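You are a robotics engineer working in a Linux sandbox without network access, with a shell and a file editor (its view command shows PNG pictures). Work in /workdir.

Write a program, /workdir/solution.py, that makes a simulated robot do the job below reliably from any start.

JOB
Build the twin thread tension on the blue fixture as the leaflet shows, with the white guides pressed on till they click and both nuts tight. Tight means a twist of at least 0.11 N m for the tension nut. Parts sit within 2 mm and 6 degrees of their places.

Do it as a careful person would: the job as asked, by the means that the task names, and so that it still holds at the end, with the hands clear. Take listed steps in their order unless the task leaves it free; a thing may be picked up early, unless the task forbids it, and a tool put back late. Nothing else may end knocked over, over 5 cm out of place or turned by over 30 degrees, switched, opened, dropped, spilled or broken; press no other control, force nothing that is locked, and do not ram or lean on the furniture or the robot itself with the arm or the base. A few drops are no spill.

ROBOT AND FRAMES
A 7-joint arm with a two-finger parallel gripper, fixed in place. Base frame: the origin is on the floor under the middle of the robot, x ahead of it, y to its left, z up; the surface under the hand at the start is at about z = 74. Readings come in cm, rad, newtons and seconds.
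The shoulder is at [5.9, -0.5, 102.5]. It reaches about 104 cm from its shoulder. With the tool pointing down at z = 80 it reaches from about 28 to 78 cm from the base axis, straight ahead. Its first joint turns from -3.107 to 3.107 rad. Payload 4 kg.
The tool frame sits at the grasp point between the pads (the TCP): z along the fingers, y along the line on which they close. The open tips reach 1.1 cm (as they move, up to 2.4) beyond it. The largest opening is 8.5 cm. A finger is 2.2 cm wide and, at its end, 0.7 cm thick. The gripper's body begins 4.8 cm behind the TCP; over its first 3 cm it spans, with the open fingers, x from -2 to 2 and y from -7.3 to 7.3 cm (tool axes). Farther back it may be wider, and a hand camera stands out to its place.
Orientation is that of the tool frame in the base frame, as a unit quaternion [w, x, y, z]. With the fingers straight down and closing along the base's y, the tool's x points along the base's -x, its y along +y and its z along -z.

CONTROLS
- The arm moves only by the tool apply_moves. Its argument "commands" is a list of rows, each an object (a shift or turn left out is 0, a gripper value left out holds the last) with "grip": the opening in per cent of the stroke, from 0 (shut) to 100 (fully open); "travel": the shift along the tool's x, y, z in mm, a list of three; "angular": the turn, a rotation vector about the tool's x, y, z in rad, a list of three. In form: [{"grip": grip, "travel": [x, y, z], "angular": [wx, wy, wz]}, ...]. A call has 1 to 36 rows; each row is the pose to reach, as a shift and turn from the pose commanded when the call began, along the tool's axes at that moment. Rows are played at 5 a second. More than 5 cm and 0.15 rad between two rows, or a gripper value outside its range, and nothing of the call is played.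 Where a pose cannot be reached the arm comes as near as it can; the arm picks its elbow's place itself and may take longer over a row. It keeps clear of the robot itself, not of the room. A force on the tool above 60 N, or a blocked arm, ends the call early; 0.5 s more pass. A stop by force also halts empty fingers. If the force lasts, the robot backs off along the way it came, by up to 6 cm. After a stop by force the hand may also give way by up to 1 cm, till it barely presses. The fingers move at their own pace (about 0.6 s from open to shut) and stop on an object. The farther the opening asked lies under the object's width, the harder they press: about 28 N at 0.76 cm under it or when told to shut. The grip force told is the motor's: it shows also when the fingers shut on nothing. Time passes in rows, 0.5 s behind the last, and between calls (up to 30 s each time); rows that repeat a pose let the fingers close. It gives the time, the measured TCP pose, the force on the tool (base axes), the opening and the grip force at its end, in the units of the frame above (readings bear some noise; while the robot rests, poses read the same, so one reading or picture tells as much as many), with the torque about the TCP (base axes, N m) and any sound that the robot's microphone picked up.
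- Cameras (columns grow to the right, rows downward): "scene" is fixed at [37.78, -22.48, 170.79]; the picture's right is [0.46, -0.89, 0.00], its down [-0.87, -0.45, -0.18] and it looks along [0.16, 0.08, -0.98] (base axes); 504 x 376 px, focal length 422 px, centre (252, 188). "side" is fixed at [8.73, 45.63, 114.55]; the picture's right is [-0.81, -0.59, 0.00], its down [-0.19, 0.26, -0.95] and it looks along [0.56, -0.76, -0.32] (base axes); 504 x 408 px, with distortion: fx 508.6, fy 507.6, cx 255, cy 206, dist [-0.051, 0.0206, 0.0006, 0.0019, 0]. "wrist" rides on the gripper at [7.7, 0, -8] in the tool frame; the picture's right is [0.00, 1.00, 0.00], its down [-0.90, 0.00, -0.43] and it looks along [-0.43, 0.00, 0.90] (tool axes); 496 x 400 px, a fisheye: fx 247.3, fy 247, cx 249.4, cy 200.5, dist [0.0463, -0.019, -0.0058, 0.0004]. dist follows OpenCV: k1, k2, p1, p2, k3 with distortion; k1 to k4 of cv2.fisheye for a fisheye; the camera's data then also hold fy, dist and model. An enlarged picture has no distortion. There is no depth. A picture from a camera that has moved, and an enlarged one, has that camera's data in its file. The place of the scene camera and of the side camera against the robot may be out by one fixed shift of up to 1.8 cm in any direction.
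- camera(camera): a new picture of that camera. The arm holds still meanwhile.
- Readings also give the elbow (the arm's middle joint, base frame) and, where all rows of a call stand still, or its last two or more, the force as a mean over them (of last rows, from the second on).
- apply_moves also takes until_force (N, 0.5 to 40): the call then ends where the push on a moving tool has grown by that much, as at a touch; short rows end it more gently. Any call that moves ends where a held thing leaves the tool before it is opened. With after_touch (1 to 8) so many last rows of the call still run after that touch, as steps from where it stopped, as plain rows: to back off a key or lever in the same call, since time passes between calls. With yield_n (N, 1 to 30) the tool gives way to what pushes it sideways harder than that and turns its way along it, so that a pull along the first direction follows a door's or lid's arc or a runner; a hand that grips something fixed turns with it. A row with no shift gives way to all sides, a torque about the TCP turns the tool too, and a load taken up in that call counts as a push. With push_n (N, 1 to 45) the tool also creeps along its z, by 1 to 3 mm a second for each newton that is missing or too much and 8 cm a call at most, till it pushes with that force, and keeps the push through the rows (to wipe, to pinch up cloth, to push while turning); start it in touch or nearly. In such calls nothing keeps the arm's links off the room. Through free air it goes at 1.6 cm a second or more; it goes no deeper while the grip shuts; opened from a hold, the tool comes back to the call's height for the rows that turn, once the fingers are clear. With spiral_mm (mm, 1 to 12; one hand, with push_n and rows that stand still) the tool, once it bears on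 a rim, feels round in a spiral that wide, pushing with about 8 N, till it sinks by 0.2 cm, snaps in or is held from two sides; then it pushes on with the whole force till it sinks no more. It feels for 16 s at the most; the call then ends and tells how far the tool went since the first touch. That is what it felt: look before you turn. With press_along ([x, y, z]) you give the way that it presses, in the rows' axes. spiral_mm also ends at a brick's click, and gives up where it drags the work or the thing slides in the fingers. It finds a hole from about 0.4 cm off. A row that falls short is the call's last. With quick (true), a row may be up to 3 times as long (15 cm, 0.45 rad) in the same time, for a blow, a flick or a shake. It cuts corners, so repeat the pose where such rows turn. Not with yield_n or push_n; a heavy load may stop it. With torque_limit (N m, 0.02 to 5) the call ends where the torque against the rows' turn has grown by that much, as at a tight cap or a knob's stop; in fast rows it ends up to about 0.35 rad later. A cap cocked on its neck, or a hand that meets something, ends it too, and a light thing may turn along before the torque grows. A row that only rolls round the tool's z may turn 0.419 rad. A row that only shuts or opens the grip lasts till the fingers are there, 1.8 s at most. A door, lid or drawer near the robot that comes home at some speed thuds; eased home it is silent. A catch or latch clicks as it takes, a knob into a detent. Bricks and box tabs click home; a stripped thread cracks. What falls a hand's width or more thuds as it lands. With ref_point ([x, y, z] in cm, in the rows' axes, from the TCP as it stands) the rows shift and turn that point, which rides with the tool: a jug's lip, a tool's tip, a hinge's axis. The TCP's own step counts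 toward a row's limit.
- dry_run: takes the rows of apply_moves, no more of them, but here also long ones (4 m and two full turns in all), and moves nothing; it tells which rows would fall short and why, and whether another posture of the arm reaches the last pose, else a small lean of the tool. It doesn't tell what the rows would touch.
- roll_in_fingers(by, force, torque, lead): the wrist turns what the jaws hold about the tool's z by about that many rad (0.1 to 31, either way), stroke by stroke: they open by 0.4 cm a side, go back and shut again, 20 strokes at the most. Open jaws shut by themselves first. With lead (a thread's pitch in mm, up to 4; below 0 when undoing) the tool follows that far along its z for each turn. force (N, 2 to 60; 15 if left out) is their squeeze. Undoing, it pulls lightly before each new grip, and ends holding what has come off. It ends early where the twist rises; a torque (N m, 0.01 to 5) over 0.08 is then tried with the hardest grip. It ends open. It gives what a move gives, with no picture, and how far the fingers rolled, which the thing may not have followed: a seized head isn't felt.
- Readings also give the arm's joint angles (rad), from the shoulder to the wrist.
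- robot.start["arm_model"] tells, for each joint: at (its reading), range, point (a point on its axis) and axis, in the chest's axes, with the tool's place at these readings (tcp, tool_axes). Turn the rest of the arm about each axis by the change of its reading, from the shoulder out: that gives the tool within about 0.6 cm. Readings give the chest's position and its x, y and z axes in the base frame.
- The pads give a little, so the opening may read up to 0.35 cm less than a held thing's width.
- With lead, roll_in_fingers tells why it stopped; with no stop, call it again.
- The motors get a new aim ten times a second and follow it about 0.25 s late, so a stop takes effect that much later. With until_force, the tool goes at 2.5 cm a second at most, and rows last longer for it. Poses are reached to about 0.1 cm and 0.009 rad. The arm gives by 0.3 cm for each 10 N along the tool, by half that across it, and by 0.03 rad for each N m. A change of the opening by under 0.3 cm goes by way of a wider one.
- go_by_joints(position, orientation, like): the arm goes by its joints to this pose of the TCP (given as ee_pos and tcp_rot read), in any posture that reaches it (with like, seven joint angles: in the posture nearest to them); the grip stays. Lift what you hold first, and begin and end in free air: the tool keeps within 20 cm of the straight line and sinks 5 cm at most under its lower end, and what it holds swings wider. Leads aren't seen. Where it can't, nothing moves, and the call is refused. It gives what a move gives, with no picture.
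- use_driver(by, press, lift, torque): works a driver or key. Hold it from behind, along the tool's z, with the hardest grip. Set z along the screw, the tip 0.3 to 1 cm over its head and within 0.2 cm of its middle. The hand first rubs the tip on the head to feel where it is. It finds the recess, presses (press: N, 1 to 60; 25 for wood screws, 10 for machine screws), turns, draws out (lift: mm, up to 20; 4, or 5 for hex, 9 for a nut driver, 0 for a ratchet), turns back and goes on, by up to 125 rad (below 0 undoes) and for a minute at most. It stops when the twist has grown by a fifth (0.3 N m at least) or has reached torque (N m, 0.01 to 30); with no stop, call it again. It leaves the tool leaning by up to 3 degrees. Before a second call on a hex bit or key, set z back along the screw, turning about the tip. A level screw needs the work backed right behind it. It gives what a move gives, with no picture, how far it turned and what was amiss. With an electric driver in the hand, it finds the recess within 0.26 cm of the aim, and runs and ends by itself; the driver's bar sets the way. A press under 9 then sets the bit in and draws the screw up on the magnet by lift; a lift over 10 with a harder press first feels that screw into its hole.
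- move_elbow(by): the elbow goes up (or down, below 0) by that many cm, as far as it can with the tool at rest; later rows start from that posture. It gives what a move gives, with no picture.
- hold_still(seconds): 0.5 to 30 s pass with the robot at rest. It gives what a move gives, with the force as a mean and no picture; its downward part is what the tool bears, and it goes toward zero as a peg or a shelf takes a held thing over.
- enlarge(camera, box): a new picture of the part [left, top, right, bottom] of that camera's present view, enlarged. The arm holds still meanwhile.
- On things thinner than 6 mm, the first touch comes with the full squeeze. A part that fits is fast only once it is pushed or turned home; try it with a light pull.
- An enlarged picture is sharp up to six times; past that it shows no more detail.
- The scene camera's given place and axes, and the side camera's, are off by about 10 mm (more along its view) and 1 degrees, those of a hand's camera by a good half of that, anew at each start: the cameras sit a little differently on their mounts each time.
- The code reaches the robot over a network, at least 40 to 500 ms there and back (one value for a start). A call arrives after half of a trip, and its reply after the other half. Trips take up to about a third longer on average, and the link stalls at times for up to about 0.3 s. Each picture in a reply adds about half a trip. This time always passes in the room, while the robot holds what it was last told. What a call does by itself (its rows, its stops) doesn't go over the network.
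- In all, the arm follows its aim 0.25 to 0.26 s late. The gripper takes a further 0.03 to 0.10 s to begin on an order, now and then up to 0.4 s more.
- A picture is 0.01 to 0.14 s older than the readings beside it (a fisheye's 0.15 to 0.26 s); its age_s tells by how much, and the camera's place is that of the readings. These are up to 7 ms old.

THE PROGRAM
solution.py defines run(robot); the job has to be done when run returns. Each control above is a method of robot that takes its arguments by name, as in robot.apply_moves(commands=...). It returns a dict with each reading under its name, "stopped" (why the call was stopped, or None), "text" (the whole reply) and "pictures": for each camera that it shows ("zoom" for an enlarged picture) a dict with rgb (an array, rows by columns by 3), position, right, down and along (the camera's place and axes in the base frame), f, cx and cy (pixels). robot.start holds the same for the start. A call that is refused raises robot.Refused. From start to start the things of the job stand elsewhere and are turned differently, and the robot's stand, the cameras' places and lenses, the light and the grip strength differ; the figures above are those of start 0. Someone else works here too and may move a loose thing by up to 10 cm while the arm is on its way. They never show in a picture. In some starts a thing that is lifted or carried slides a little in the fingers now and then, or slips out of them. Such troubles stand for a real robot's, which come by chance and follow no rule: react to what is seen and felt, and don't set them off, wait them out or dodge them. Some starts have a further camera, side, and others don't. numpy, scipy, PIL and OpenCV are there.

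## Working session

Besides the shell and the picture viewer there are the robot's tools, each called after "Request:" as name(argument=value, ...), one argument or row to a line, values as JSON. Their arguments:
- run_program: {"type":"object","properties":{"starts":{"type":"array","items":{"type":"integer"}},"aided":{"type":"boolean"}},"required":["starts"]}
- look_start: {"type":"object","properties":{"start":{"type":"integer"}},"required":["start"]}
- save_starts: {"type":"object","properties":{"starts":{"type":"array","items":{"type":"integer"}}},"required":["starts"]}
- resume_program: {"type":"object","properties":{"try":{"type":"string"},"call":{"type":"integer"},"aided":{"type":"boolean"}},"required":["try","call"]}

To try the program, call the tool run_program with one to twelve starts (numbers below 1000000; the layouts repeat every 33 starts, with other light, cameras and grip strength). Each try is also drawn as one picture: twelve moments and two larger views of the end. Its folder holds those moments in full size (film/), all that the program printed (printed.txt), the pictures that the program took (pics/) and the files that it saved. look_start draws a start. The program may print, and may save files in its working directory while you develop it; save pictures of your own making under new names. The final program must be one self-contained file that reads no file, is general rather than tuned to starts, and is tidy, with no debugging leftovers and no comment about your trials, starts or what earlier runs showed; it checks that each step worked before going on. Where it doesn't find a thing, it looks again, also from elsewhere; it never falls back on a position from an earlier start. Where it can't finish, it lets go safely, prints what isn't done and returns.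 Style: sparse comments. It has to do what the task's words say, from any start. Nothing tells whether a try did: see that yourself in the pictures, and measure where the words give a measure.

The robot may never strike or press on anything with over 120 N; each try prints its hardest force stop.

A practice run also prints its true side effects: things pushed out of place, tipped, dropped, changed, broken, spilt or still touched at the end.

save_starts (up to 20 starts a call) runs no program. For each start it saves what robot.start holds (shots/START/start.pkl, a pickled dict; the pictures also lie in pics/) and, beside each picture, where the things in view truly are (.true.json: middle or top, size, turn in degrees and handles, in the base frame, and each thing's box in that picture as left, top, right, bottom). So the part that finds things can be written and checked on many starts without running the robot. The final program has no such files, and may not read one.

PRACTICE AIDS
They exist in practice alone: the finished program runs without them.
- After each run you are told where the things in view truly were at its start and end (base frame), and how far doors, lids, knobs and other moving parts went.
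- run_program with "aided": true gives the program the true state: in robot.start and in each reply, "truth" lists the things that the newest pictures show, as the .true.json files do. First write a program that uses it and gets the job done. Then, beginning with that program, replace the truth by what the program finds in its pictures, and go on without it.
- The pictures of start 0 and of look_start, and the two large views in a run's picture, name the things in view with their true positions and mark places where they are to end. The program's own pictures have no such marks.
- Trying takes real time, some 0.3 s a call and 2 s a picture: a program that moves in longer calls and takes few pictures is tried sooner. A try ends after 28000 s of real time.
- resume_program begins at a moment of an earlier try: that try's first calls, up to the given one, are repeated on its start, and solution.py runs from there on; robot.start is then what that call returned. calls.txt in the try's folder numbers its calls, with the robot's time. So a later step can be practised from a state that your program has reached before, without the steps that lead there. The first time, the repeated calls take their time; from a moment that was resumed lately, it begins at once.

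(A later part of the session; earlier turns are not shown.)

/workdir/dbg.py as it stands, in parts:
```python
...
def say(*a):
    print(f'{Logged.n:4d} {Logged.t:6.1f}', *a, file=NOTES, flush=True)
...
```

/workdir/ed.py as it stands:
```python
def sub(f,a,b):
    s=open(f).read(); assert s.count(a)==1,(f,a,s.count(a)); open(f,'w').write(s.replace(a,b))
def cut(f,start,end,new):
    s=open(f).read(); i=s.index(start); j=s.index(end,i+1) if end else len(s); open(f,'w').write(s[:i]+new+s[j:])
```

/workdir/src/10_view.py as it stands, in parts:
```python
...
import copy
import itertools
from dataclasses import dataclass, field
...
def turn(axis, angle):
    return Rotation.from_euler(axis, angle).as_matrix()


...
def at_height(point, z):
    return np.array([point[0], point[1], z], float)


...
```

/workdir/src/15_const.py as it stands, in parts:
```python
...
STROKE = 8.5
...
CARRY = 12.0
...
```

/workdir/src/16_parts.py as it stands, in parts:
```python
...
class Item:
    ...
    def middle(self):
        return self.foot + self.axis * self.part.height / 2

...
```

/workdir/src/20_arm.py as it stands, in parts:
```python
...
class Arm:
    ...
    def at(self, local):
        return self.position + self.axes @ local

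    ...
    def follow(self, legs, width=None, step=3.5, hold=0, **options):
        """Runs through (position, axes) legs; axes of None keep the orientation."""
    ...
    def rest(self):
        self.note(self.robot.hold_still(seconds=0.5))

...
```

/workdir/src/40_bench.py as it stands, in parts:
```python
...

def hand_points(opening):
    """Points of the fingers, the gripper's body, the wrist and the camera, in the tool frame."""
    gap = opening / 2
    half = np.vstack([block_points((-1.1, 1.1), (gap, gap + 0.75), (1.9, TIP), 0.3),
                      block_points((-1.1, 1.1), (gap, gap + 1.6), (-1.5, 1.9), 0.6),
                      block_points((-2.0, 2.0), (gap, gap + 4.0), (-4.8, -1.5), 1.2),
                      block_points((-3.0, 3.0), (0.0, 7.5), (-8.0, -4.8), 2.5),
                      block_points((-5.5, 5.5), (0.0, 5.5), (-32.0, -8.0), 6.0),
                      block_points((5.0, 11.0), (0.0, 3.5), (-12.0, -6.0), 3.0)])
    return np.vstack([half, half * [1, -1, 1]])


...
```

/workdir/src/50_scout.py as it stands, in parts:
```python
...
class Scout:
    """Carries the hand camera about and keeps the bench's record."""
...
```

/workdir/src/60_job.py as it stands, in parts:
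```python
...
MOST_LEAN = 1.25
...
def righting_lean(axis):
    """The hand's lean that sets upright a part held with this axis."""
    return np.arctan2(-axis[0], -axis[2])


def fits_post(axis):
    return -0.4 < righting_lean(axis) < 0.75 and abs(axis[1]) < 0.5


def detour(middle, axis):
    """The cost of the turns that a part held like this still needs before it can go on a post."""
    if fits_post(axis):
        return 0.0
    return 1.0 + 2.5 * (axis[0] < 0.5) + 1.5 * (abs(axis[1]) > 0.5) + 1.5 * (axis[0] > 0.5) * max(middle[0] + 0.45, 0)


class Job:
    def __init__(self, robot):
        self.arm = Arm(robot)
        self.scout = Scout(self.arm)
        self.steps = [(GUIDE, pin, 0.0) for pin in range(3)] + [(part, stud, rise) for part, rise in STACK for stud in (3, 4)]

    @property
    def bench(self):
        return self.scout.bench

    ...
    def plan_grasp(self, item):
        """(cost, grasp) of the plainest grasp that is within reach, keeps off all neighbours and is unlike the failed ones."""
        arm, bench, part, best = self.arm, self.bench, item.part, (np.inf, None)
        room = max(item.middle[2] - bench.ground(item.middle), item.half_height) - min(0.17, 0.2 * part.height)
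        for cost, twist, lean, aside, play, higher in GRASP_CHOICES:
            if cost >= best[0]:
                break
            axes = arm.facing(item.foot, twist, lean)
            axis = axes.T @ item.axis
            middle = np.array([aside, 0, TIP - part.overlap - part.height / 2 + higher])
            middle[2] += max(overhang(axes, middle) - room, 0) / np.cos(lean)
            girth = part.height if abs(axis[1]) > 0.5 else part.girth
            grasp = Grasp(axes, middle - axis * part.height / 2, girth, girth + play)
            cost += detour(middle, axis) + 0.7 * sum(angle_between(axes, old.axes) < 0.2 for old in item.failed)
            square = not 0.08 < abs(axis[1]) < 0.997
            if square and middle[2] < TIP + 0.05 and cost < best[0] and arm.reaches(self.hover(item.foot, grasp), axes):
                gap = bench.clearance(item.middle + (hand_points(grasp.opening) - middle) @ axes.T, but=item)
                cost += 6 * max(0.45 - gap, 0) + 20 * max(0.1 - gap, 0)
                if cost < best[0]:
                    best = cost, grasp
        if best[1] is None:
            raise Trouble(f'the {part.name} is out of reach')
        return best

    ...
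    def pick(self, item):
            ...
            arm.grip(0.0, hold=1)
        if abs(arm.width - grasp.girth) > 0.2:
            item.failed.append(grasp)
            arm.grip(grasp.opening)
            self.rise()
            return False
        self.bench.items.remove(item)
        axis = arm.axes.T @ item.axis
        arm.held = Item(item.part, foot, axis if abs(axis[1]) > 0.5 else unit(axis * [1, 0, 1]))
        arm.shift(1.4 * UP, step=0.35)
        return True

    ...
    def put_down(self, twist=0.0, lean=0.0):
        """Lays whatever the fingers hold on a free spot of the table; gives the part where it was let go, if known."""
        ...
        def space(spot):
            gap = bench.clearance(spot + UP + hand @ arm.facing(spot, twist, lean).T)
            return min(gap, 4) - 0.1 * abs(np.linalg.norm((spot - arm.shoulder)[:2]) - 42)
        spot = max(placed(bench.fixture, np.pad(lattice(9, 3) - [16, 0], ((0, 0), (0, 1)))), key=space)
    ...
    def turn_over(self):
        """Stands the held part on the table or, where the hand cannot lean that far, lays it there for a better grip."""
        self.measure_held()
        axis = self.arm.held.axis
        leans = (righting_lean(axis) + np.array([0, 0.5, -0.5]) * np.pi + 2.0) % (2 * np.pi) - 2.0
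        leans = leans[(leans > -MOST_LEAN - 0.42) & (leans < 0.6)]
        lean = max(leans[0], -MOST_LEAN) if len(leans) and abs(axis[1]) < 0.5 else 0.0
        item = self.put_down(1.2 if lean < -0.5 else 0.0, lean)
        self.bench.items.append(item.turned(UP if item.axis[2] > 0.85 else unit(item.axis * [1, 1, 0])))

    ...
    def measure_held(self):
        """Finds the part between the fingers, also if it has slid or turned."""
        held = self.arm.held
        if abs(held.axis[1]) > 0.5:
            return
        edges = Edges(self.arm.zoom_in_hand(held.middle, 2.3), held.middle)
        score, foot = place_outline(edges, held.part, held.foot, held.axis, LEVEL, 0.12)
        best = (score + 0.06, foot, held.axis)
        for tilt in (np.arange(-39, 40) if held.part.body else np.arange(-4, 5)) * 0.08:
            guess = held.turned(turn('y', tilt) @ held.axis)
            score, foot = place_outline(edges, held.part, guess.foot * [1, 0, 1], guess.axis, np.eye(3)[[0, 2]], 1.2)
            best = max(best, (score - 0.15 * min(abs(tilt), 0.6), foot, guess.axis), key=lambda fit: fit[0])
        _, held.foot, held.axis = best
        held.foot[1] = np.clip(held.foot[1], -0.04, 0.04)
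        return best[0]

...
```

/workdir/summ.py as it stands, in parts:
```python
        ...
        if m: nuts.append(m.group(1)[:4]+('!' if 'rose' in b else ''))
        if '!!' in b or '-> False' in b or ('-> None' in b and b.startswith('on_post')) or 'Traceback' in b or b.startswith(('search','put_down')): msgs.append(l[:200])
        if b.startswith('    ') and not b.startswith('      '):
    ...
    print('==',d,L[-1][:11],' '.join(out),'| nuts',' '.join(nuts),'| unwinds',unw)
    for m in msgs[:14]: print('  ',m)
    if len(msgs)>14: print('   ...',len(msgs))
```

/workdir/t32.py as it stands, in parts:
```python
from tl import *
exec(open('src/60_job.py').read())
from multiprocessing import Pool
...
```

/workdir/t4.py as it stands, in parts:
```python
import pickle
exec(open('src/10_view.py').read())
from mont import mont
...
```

```bash
cd /workdir && for s in 14 22; do echo == $s; grep -v "steer" runs/018_start$s/notes.txt | sed -n '/^ 10[0-9]/,$p' | cut -c1-190 | sed 's/the tool went since.*//' ; done | head -100; grep -v steer runs/018_start17/notes.txt | sed -n '/^  7[0-9]/,$p' | cut -c1-190 | sed 's/the tool went since.*//'
```

```text
== 14
 103  174.2       find_axis [0.51 0.86 0.  ]
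 103  174.2       place_outline (0.56 [70.85 19.59 74.65])
 103  174.2       polish (0.62 [70.9  19.58 74.56])
 103  174.2 measure <guide [70.71 19.41 74.65] [0.51 0.86 0.  ]> [64. 21. 86.] [68. 27. 86.] 5.00 -> True 
 103  174.2 plan_grasp <guide [70.86 19.59 74.65] [0.51 0.86 0.  ]> -> (3.20 grasp(yaw -2.14 lean -0.12 [-1.59  0.03  1.9 ] 2.27)) 
 109  200.0 pick <guide [70.71 19.41 74.65] [0.51 0.86 0.  ]> -> True <guide [-1.54  0.03  1.87] [ 0.99 -0.    0.12]> w 1.29
 109  200.0 thread [54.44 -8.76 78.17] 0.45 !! Askew('the guide sits askew in the fingers')
 111  201.2 measure_held  -> 0.71 <guide [-1.63  0.04  1.87] [ 0.99 -0.    0.12]>
 116  223.5     apply_moves [ 40.76 -24.1   76.7 ] F [0.1, 0.1, 0.1] w 1.23 stopped in row 20: FORCE
 119  227.7 put_down 0.00 -0.12 -> <guide [ 42.13 -24.36  74.65] [-0.98  0.2  -0.  ]> 
 119  227.7 turn_over  -> None 
 119  227.7 plan_grasp <guide [ 42.13 -24.36  74.65] [-0.98  0.2  -0.  ]> -> (1.28 grasp(yaw -0.18 lean -0.00 [-1.35 -0.02  1.96] 2.27)) 
 125  234.8       find_axis [-0.98  0.21  0.  ]
 125  234.8       place_outline (0.67 [ 42.09 -24.33  74.65])
 125  234.8       polish (0.61 [ 42.13 -24.35  74.57])
 125  234.8 measure <guide [ 42.13 -24.36  74.65] [-0.98  0.2  -0.  ]> [ 44. -18.  86.] [ 41. -24.  86.] 5.00 -> True 
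 125  234.8 plan_grasp <guide [ 42.1  -24.34  74.65] [-0.98  0.21  0.  ]> -> (1.28 grasp(yaw -0.18 lean -0.00 [-1.35 -0.03  1.96] 2.27)) 
 132  254.8 pick <guide [ 42.13 -24.36  74.65] [-0.98  0.2  -0.  ]> -> True <guide [-1.29 -0.03  1.98] [ 1.  0. -0.]> w 1.26
 132  254.8 thread [54.44 -8.76 78.17] 0.45 !! Askew('the guide sits askew in the fingers')
 134  256.1 measure_held  -> 0.71 <guide [-1.4   0.04  1.98] [ 1.  0. -0.]>
 138  272.5     apply_moves [40.57 -3.69 76.36] F [-0.4, 0.8, 0.4] w 1.26 stopped in row 10: FORCE
 141  278.4 put_down 1.20 -1.25 -> <guide [40.34 -5.11 74.4 ] [-0.04 -0.31  0.95]> 
 141  278.4 turn_over  -> None 
 141  278.4 plan_grasp <guide [40.31 -5.39 74.36] > -> (0.00 grasp(yaw 0.25 lean -0.00 [0.   0.   2.84] 2.27)) 
 147  287.1       find_axis [0. 0. 1.]
 147  287.1       place_outline (0.69 [40.25 -5.11 74.36])
 147  287.1       polish (0.64 [40.42 -5.06 73.94])
 147  287.1 measure <guide [40.31 -5.39 74.36] > [40.  2. 86.] [40. -5. 86.] 5.00 -> True 
 147  287.1 plan_grasp <guide [40.4  -5.07 74.  ] > -> (0.00 grasp(yaw 0.26 lean -0.00 [0.   0.   2.84] 2.27)) 
 154  300.6 pick <guide [40.31 -5.39 74.36] > -> True <guide [0.03 0.   2.88] > w 1.28
 157  304.5 measure_held  -> 0.75 <guide [0.06 0.04 2.88] >
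 162  317.9     apply_moves [54.49 -8.68 81.1 ] F [0.4, -0.5, 0.7] w 1.28 stopped in row 6: FORCE
 163  321.3     apply_moves [54.49 -8.79 80.33] F [0.8, -0.2, 0.3] w 1.28 
 163  321.3 feel 0.23 -> None [54.42 -8.77 77.45]
 163  321.3 thread [54.44 -8.76 78.17] 0.45 -> None [54.42 -8.77 77.45]
 168  327.1 on_post guide [54.44 -8.76 78.17] [54.44 -8.76 77.4 ] -> <guide [54.44 -8.77 77.34] > 
== 22
 106  174.1 pick <guide [46.5  -0.37 74.02] > -> True <guide [0.02 0.   2.87] > w 1.27
 109  178.1 measure_held  -> 0.78 <guide [-0.04 -0.03  2.87] >
 112  189.1 thread [ 54.39 -15.02  78.19] 0.45 -> None [ 54.39 -15.06  77.77]
 113  191.6     apply_moves [ 54.38 -15.01  80.25] F [0.2, 1.4, 6.4] w 1.27 heard: snap
 118  197.2 on_post guide [ 54.39 -15.02  78.19] [ 54.39 -15.02  77.42] -> <guide [ 54.39 -15.02  77.38] > 
 118  197.2 plan_grasp <guide [66.78 18.69 74.67] [0.08 1.   0.  ]> -> (3.22 grasp(yaw -1.68 lean 0.24 [-1.57  0.03  2.6 ] 2.27)) 
 124  207.7       find_axis [0.01 1.   0.  ]
 124  207.7       place_outline (0.66 [66.92 18.75 74.67])
 124  207.7       polish (0.64 [66.94 18.77 74.59])
 124  207.7 measure <guide [66.78 18.69 74.67] [0.08 1.   0.  ]> [64. 26. 86.] [67. 20. 86.] 5.00 -> True 
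 124  207.7 plan_grasp <guide [66.92 18.75 74.67] [0.01 1.   0.  ]> -> (4.85 grasp(yaw -1.53 lean 0.24 [-1.57 -0.04  2.6 ] 2.27)) 
 130  235.3 pick <guide [66.78 18.69 74.67] [0.08 1.   0.  ]> -> True <guide [-1.61 -0.04  2.6 ] [ 0.97  0.   -0.24]> w 1.3
 130  235.3 thread [54.39 -8.82 78.19] 0.45 !! Askew('the guide sits askew in the fingers')
 132  236.4 measure_held  -> 0.79 <guide [-1.61 -0.02  2.6 ] [ 0.97  0.   -0.24]>
 136  256.1     apply_moves [34.87 -6.79 76.36] F [0.6, -0.9, 1.2] w 1.24 stopped in row 11: FORCE
 139  262.2 put_down 1.20 -1.25 -> <guide [34.39 -8.68 74.  ] [-0.02 -0.08  1.  ]> 
 139  262.2 turn_over  -> None 
 139  262.2 plan_grasp <guide [34.37 -8.75 74.  ] > -> (0.00 grasp(yaw 0.11 lean -0.00 [0.   0.   2.84] 2.27)) 
 145  270.4       find_axis [0. 0. 1.]
 145  270.4       place_outline (0.72 [34.37 -8.64 74.  ])
 145  270.4       polish (0.71 [34.35 -8.64 74.05])
 145  270.4 measure <guide [34.37 -8.75 74.  ] > [35. -2. 86.] [34. -9. 86.] 5.00 -> True 
 145  270.4 plan_grasp <guide [34.37 -8.64 74.02] > -> (0.00 grasp(yaw 0.12 lean -0.00 [0.   0.   2.84] 2.27)) 
 151  283.0 pick <guide [34.37 -8.75 74.  ] > -> True <guide [-0.04  0.    2.86] > w 1.28
 154  287.1 measure_held  -> 0.78 <guide [-0.04 -0.03  2.86] >
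 160  301.4 thread [54.39 -8.82 78.19] 0.45 -> None [54.35 -8.79 77.81]
 161  303.6     apply_moves [54.33 -8.82 80.28] F [0.7, 0.2, 0.4] w 1.28 heard: snap stopped in row 8: FORCE
 166  309.6 on_post guide [54.39 -8.82 78.19] [54.39 -8.82 77.42] -> <guide [54.39 -8.82 77.38] > 
  71  136.3 thread [ 54.44 -16.18  78.17] 0.45 -> None [ 54.42 -16.2   77.7 ]
  72  138.8     apply_moves [ 54.38 -16.21  80.28] F [-1.2, 0.5, 7.3] w 1.3 heard: snap
  77  144.3 on_post guide [ 54.44 -16.18  78.17] [ 54.44 -16.18  77.4 ] -> <guide [ 54.44 -16.19  77.3 ] > 
  77  144.3 plan_grasp <guide [53.56  3.04 74.  ] > -> (0.40 grasp(yaw 1.83 lean -0.00 [0.   0.   2.84] 2.27)) 
  77  144.3 plan_grasp <guide [55.14  0.27 74.6 ] > -> (2.73 grasp(yaw 1.62 lean -0.00 [0.7  0.   3.14] 2.27)) 
  83  179.4       find_axis [0. 0. 1.]
  83  179.4       place_outline (0.66 [53.6   3.03 74.  ])
  83  179.4       polish (0.65 [53.59  3.03 74.03])
  83  179.4 measure <guide [53.56  3.04 74.  ] > [52. 10. 86.] [54.  3. 86.] 5.00 -> True 
  83  179.4 plan_grasp <guide [53.6   3.03 74.  ] > -> (0.40 grasp(yaw 1.82 lean -0.00 [0.   0.   2.84] 2.27)) 
  88  192.2 pick <guide [53.56  3.04 74.  ] > -> True <guide [-0.05  0.    2.91] > w 1.26
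  91  197.6 measure_held  -> 0.73 <guide [0.01 0.   2.91] >
  98  212.8 thread [54.44 -9.98 78.17] 0.45 -> None [54.4  -9.96 77.77]
  99  214.9     apply_moves [ 54.36 -10.02  80.36] F [0.4, -0.9, -0.3] w 1.26 heard: snap stopped in row 7: FORCE
 104  220.3 on_post guide [54.44 -9.98 78.17] [54.44 -9.98 77.4 ] -> <guide [54.44 -9.98 77.36] > 
 104  220.3 plan_grasp <guide [55.14  0.27 74.6 ] > -> (2.73 grasp(yaw 1.62 lean -0.00 [0.7  0.   3.14] 2.27)) 
 110  257.3       find_axis [0. 0. 1.]
 110  257.3       place_outline (0.53 [55.21  0.25 74.6 ])
 110  257.3       polish (0.57 [55.2   0.24 74.61])
 110  257.3 measure <guide [55.14  0.27 74.6 ] > [54.  7. 86.] [55.  0. 86.] 5.00 -> True 
 110  257.3 plan_grasp <guide [55.2   0.24 74.6 ] > -> (2.86 grasp(yaw 1.62 lean -0.00 [0.7  0.   3.14] 2.27)) 
 115  299.2 pick <guide [55.14  0.27 74.6 ] > -> True <guide [0.76 0.   3.14] > w 1.29
 118  303.8 measure_held  -> 0.82 <guide [0.8  0.   3.14] >
 121  314.4     apply_moves [55.22 -3.55 81.23] F [-1.0, 0.0, -0.3] w 1.29 stopped in row 7: FORCE
 122  317.1     apply_moves [55.17 -3.53 80.55] F [0.5, -0.3, 0.3] w 1.29 
 122  317.1 feel 0.23 -> None [54.4  -3.79 77.42]
 122  317.1 thread [54.45 -3.78 78.17] 0.45 -> None [54.4  -3.79 77.42]
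 127  322.4 on_post guide [54.45 -3.78 78.17] [54.45 -3.78 77.4 ] -> <guide [54.45 -3.76 77.36] > 
```

View /workdir/runs/018_start22/film.png

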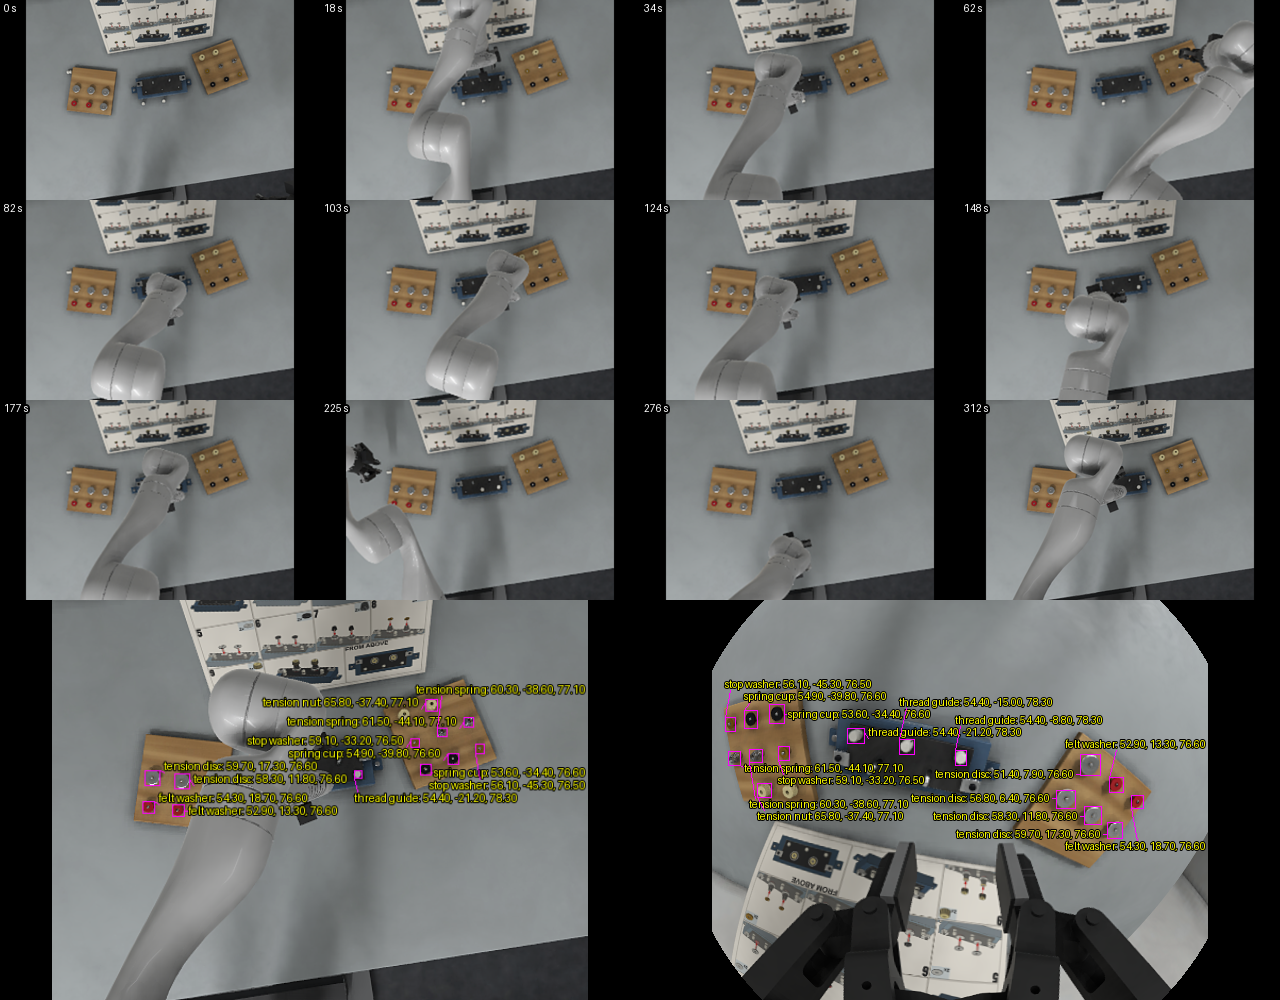

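```bash
cd /workdir && python3 - <<'EOF'
from ed import *
f='src/60_job.py'
cut(f,"def detour(","class Job:",'''def can_stand(axis):
    return -MOST_LEAN - 0.4 < righting_lean(axis) < 0.6 and not endwise(axis)


def detour(middle, axis):
    """The cost of the turns that a part held like this still needs before it can go on a post."""
    if fits_post(axis):
        return 0.0
    return 1.0 + 1.5 * max(middle[0] + 0.45, 0) if can_stand(axis) else 3.5 + 1.5 * endwise(axis)


''')
sub(f,'''def fits_post(axis):
    return -0.4 < righting_lean(axis) < 0.75 and abs(axis[1]) < 0.5
''','''def endwise(axis):
    return abs(axis[1]) > 0.5


def fits_post(axis):
    return -0.4 < righting_lean(axis) < 0.75 and not endwise(axis)
''')
sub(f,"part.height if abs(axis[1]) > 0.5 else","part.height if endwise(axis) else")
sub(f,"axis if abs(axis[1]) > 0.5 else unit","axis if endwise(axis) else unit")
sub(f,"if abs(held.axis[1]) > 0.5:","if endwise(held.axis):")
cut(f,"        leans = (righting_lean","        self.bench.items.append(item.turned",'''        lean = righting_lean(axis)
        if not can_stand(axis):
            lean = 0.0 if endwise(axis) else (lean + np.pi / 2 + 2) % np.pi - 2
        item = self.put_down(1.2 if lean < -0.5 else 0.0, np.clip(lean, -MOST_LEAN, 0.6))
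''')
sub(f,"return min(gap, 4) - 0.1 * abs(np.linalg.norm((spot - arm.shoulder)[:2]) - 42)","return min(gap, 3) - 0.15 * abs(np.linalg.norm((spot - arm.shoulder)[:2]) - 40)")
f='src/40_bench.py'
sub(f,"def hand_points(","@functools.cache\ndef hand_points(")
sub('src/10_view.py',"import itertools","import functools\nimport itertools")
sub('src/10_view.py',"    return Rotation.from_euler(axis, angle).as_matrix()\n","    return cv2.Rodrigues(angle * np.eye(3)['xyz'.index(axis)])[0]\n")
EOF
cat > drops.py <<'EOF'


_travel = Scout.travel
_rng = np.random.default_rng(int(time.time() * 1000) % 100000) if 'time' in globals() else np.random.default_rng()
TO_DROP = {'guide': 2, 'felt washer': 1, 'tension disc': 3, 'spring cup': 2, 'spring': 1, 'stop washer': 2, 'nut': 1}
def travel(self, position, axes, width=None):
    arm = self.arm
    if arm.held:
        TO_DROP[arm.held.part.name] -= 1
        if TO_DROP[arm.held.part.name] == 0:
            start = at_height(arm.position, self.bench.table + CARRY)
            frac = _rng.choice([-1, 0.3, 0.5, 0.7])
            if frac > 0:
                arm.follow([(start, None), (start + frac * (position - start), None)])
            say('DROP', arm.held.part.name, frac, arm.at(arm.held.foot))
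            arm.robot.apply_moves(commands=[{'grip': (arm.width + 0.5) / STROKE * 100}] * 2)
            arm.robot.apply_moves(commands=[{'travel': [0, 0, -30]}])
            arm.robot.apply_moves(commands=[{'grip': 0}] * 2)
            arm.rest()
    _travel(self, position, axes, width)
Scout.travel = travel
EOF
./build.sh dbg.py drops.py; python3 -c "
exec(open('src/10_view.py').read()); print(turn('z',0.3)-Rotation.from_euler('z',.3).as_matrix(), turn('y',np.float64(-1.3))-Rotation.from_euler('y',-1.3).as_matrix(), turn('z',0))"; sed -i "s/b.startswith(('search','put_down'))/b.startswith(('search','put_down','DROP','turn_over'))/; s/msgs\[:14\]/msgs[:40]/; s/len(msgs)>14/len(msgs)>40/" summ.py
```

```text
[[1.11022302e-16 0.00000000e+00 0.00000000e+00]
 [0.00000000e+00 1.11022302e-16 0.00000000e+00]
 [0.00000000e+00 0.00000000e+00 1.11022302e-16]] [[-1.66533454e-16  0.00000000e+00  0.00000000e+00]
 [ 0.00000000e+00  0.00000000e+00  0.00000000e+00]
 [ 0.00000000e+00  0.00000000e+00 -1.66533454e-16]] [[1. 0. 0.]
 [0. 1. 0.]
 [0. 0. 1.]]
```

Request:
run_program(
  starts=[0,1,2,3],
)

```text
start 0: the program ran to its end; ended at 957 s after 601 calls; force stops 0; side effects: none; picture: runs/019_start0/film.png
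truly, at the start (base frame, cm): felt washer middle [59.5, 6.7, 76.6], turned -104.0 degrees; felt washer middle [60.8, 12.1, 76.6], turned -104.0 degrees; tension disc middle [63.6, -0.1, 76.6], turned -104.0 degrees; tension disc middle [64.9, 5.4, 76.6], turned -104.0 degrees; tension disc middle [66.2, 10.8, 76.6], turned -104.0 degrees; tension disc middle [58.2, 1.2, 76.6], turned -104.0 degrees; spring cup middle [52.9, -38.9, 76.6], turned -109.0 degrees; spring cup middle [54.8, -33.6, 76.6], turned -109.0 degrees; tension spring middle [56.4, -46.1, 77.1], turned -109.0 degrees; tension spring middle [58.2, -40.8, 77.1], turned -109.0 degrees; stop washer middle [60.1, -35.5, 76.5], turned -109.0 degrees; stop washer middle [51.1, -44.2, 76.5], turned -109.0 degrees; thread guide middle [49.0, 6.6, 74.9], turned -50.0 degrees; thread guide middle [49.6, 0.3, 74.9], turned -4.0 degrees; thread guide middle [67.3, -16.5, 74.9], turned -156.0 degrees; tension nut middle [63.5, -42.6, 77.1], turned -109.0 degrees
truly, at the end (base frame, cm): felt washer middle [57.2, -18.1, 77.6], turned -136.0 degrees; felt washer middle [57.2, -11.9, 77.6], turned -132.0 degrees; tension disc middle [57.2, -18.1, 77.9], turned -123.0 degrees; tension disc middle [65.1, -12.3, 74.2], turned -82.0 degrees; tension disc middle [57.2, -11.9, 78.2], turned -131.0 degrees; tension disc middle [57.2, -11.9, 77.9], turned -119.0 degrees; spring cup middle [57.2, -11.9, 78.6], turned -89.0 degrees; spring cup middle [57.2, -18.1, 78.3], turned -106.0 degrees; tension spring middle [57.2, -11.9, 79.5], turned -100.0 degrees; tension spring middle [57.2, -18.1, 79.2], turned -110.0 degrees; stop washer middle [57.2, -18.1, 80.0], turned -104.0 degrees; stop washer middle [57.2,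 -18.1, 80.3], turned 178.0 degrees; thread guide middle [54.4, -15.0, 78.3], turned -76.0 degrees; thread guide middle [54.4, -8.8, 78.3], turned -90.0 degrees; thread guide middle [54.4, -21.2, 78.3], turned -162.0 degrees; tension nut middle [63.5, -42.6, 77.1], turned -109.0 degrees
Not done, as no stop washer is in sight. Still to be fitted: stop washer, nut, nut

start 1: the program ran to its end; ended at 1071 s after 669 calls; force stops 0; side effects: none; picture: runs/019_start1/film.png
truly, at the start (base frame, cm): felt washer middle [54.2, 11.8, 76.6], turned -107.0 degrees; felt washer middle [55.9, 17.2, 76.6], turned -107.0 degrees; tension disc middle [57.9, 4.8, 76.6], turned -107.0 degrees; tension disc middle [59.6, 10.2, 76.6], turned -107.0 degrees; tension disc middle [61.2, 15.5, 76.6], turned -107.0 degrees; tension disc middle [52.6, 6.5, 76.6], turned -107.0 degrees; spring cup middle [58.7, -35.5, 76.6], turned -110.0 degrees; spring cup middle [60.6, -30.3, 76.6], turned -110.0 degrees; tension spring middle [62.0, -42.7, 77.1], turned -110.0 degrees; tension spring middle [63.9, -37.5, 77.1], turned -110.0 degrees; stop washer middle [65.9, -32.2, 76.5], turned -110.0 degrees; stop washer middle [56.7, -40.8, 76.5], turned -110.0 degrees; thread guide middle [66.0, -10.5, 74.9], turned 126.0 degrees; thread guide middle [67.0, -15.9, 74.9], turned -104.0 degrees; thread guide middle [59.8, 23.9, 74.9], turned 123.0 degrees; tension nut middle [69.2, -39.4, 77.1], turned -110.0 degrees
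truly, at the end (base frame, cm): felt washer middle [57.2, -6.9, 77.6], turned 157.0 degrees; felt washer middle [57.2, -13.1, 77.6], turned -139.0 degrees; tension disc middle [57.2, -13.1, 77.9], turned -128.0 degrees; tension disc middle [73.4, 1.7, 74.2], turned 52.0 degrees; tension disc middle [57.2, -6.9, 78.2], turned -127.0 degrees; tension disc middle [57.2, -6.9, 77.9], turned -128.0 degrees; spring cup middle [57.2, -6.9, 78.6], turned 161.0 degrees; spring cup middle [57.2, -13.1, 78.3], turned -97.0 degrees; tension spring middle [57.2, -13.1, 79.2], turned -93.0 degrees; tension spring middle [61.7, -24.0, 74.7], turned -145.0 degrees; stop washer middle [65.8, -32.3, 76.5], turned -110.0 degrees; stop washer middle [56.7, -40.8, 76.5], turned -110.0 degrees; thread guide middle [54.4, -10.0, 78.3], turned 118.0 degrees; thread guide middle [54.4, -16.2, 78.3], turned -107.0 degrees; thread guide middle [54.4, -3.8, 78.3], turned 94.0 degrees; tension nut middle [69.1, -39.5, 77.1], turned -110.0 degrees
Not done, as no spring is in sight. Still to be fitted: spring, stop washer, stop washer, nut, nut

start 2: the program ran to its end; ended at 898 s after 645 calls; force stops 0; side effects: none; picture: runs/019_start2/film.png
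truly, at the start (base frame, cm): felt washer middle [56.7, 14.0, 76.6], turned -96.0 degrees; felt washer middle [57.3, 19.6, 76.6], turned -96.0 degrees; tension disc middle [61.6, 7.8, 76.6], turned -96.0 degrees; tension disc middle [62.2, 13.4, 76.6], turned -96.0 degrees; tension disc middle [62.8, 19.0, 76.6], turned -96.0 degrees; tension disc middle [56.1, 8.5, 76.6], turned -96.0 degrees; spring cup middle [56.3, -32.4, 76.6], turned -119.0 degrees; spring cup middle [59.0, -27.5, 76.6], turned -119.0 degrees; tension spring middle [58.5, -40.0, 77.1], turned -119.0 degrees; tension spring middle [61.2, -35.1, 77.1], turned -119.0 degrees; stop washer middle [63.9, -30.2, 76.5], turned -119.0 degrees; stop washer middle [53.6, -37.3, 76.5], turned -119.0 degrees; thread guide middle [84.1, 16.2, 74.9], turned 73.0 degrees; thread guide middle [62.7, 26.5, 74.9], turned -5.0 degrees; thread guide middle [79.8, 5.0, 74.9], turned -126.0 degrees; tension nut middle [66.1, -37.8, 77.1], turned -119.0 degrees
truly, at the end (base frame, cm): felt washer middle [62.2, -13.1, 77.6], turned -124.0 degrees; felt washer middle [62.2, -6.9, 77.6], turned -112.0 degrees; tension disc middle [62.2, -13.1, 77.9], turned -115.0 degrees; tension disc middle [62.3, -4.3, 77.9], turned -91.0 degrees; tension disc middle [62.2, -6.9, 78.4], turned -123.0 degrees; tension disc middle [62.2, -6.9, 77.9], turned -114.0 degrees; spring cup middle [62.2, -6.9, 78.8], turned 166.0 degrees; spring cup middle [62.2, -13.1, 78.3], turned -97.0 degrees; tension spring middle [62.2, -13.1, 79.2], turned -107.0 degrees; tension spring middle [61.1, -22.9, 74.7], turned -152.0 degrees; stop washer middle [63.9, -30.2, 76.5], turned -119.0 degrees; stop washer middle [53.6, -37.3, 76.5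], turned -119.0 degrees; thread guide middle [59.4, -10.0, 78.3], turned 40.0 degrees; thread guide middle [59.4, -16.2, 78.3], turned -60.0 degrees; thread guide middle [59.4, -3.8, 78.3], turned 71.0 degrees; tension nut middle [66.1, -37.8, 77.1], turned -119.0 degrees
Not done, as no spring is in sight. Still to be fitted: spring, stop washer, stop washer, nut, nut

start 3: the program ran to its end; ended at 1063 s after 665 calls; force stops 0; side effects: none; picture: runs/019_start3/film.png
truly, at the start (base frame, cm): felt washer middle [60.9, 2.7, 76.6], turned -89.0 degrees; felt washer middle [60.9, 8.3, 76.6], turned -89.0 degrees; tension disc middle [66.6, -2.9, 76.6], turned -89.0 degrees; tension disc middle [66.5, 2.7, 76.6], turned -89.0 degrees; tension disc middle [66.5, 8.3, 76.6], turned -89.0 degrees; tension disc middle [61.0, -2.9, 76.6], turned -89.0 degrees; spring cup middle [45.8, -45.1, 76.6], turned -93.0 degrees; spring cup middle [46.2, -39.5, 76.6], turned -93.0 degrees; tension spring middle [51.1, -51.1, 77.1], turned -93.0 degrees; tension spring middle [51.4, -45.5, 77.1], turned -93.0 degrees; stop washer middle [51.8, -39.9, 76.5], turned -93.0 degrees; stop washer middle [45.5, -50.7, 76.5], turned -93.0 degrees; thread guide middle [50.7, 12.7, 74.9], turned 160.0 degrees; thread guide middle [65.4, -19.5, 74.9], turned -165.0 degrees; thread guide middle [49.4, 5.1, 74.9], turned -171.0 degrees; tension nut middle [57.0, -45.8, 77.1], turned -93.0 degrees
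truly, at the end (base frame, cm): felt washer middle [57.2, -23.1, 77.6], turned -107.0 degrees; felt washer middle [57.2, -16.9, 77.6], turned -115.0 degrees; tension disc middle [57.2, -16.9, 77.9], turned -102.0 degrees; tension disc middle [66.8, 2.2, 76.6], turned -99.0 degrees; tension disc middle [57.2, -16.9, 78.2], turned -113.0 degrees; tension disc middle [57.2, -23.1, 77.9], turned -109.0 degrees; spring cup middle [57.2, -16.9, 78.6], turned -48.0 degrees; spring cup middle [57.2, -23.1, 78.3], turned -73.0 degrees; tension spring middle [57.2, -23.1, 79.2], turned -73.0 degrees; tension spring middle [52.4, -33.0, 74.7], turned 9.0 degrees; stop washer middle [51.8, -39.9, 76.5], turned -93.0 degrees; stop washer middle [45.5, -50.7, 76.5], turned -93.0 degrees; thread guide middle [54.4, -20.0, 78.3], turned 122.0 degrees; thread guide middle [54.4, -26.2, 78.3], turned -173.0 degrees; thread guide middle [54.4, -13.8, 78.3], turned -17.0 degrees; tension nut middle [57.0, -45.8, 77.1], turned -93.0 degrees
Not done, as no spring is in sight. Still to be fitted: spring, stop washer, stop washer, nut, nut
```

```bash
cd /workdir; ls; ls src runs | head -80; cat build.sh; wc -l src/*
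```

```text
build.sh
dbg.py
drops.py
e_leaf.py
e_nut.py
ed.py
exp.py
guides_only.py
lib0.py
mont.py
pics
runs
shots
solution.py
src
start0
summ.py
t1.py
t10.py
t11.py
t12.py
t13.py
t14.py
t15.py
t16.py
t17.py
t18.py
t19.py
t2.py
t20.py
t21.py
t22.py
t23.py
t24.py
t25.py
t26.py
t27.py
t28.py
t29.py
t3.py
t30.py
t31.py
t32.py
t4.py
t5.py
t6.py
t7.py
t8.py
t9.py
tl.py
tmp
runs:
002_start0
003_start0
004_start0
005_start0
006_start0
007_start0
008_start0
009_start11
009_start2
009_start5
009_start9
010_start0
010_start1
010_start10
010_start11
010_start2
010_start3
010_start4
010_start5
010_start6
010_start7
010_start8
010_start9
011_start0
011_start1
011_start2
011_start3
011_start4
011_start5
012_start10
012_start11
012_start33
012_start34
012_start35
012_start36
012_start37
012_start38
012_start6
012_start7
012_start8
012_start9
013_start0
014_start0
015_start0
015_start3
015_start5
016_start39
016_start40
016_start41
016_start42
016_start43
016_start44
016_start66
016_start67
016_start68
016_start69
016_start70
016_start71
017_start12
017_start13
017_start14
017_start15
017_start16
017_start17
017_start18
017_start19
017_start20
017_start21
017_start22
018_start14
018_start17
018_start22
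019_start0
019_start1
019_start2
019_start3

src:
10_view.py
#!/bin/sh
# usage: build.sh [extra files...]
cat src/[1-9]*.py "$@" > solution.py
python3 -c "compile(open('solution.py').read(),'solution.py','exec')"
  120 src/10_view.py
   13 src/15_const.py
   56 src/16_parts.py
  149 src/20_arm.py
   90 src/30_find.py
  145 src/32_outline.py
   86 src/35_calib.py
  122 src/40_bench.py
  163 src/50_scout.py
  305 src/60_job.py
 1249 total
```

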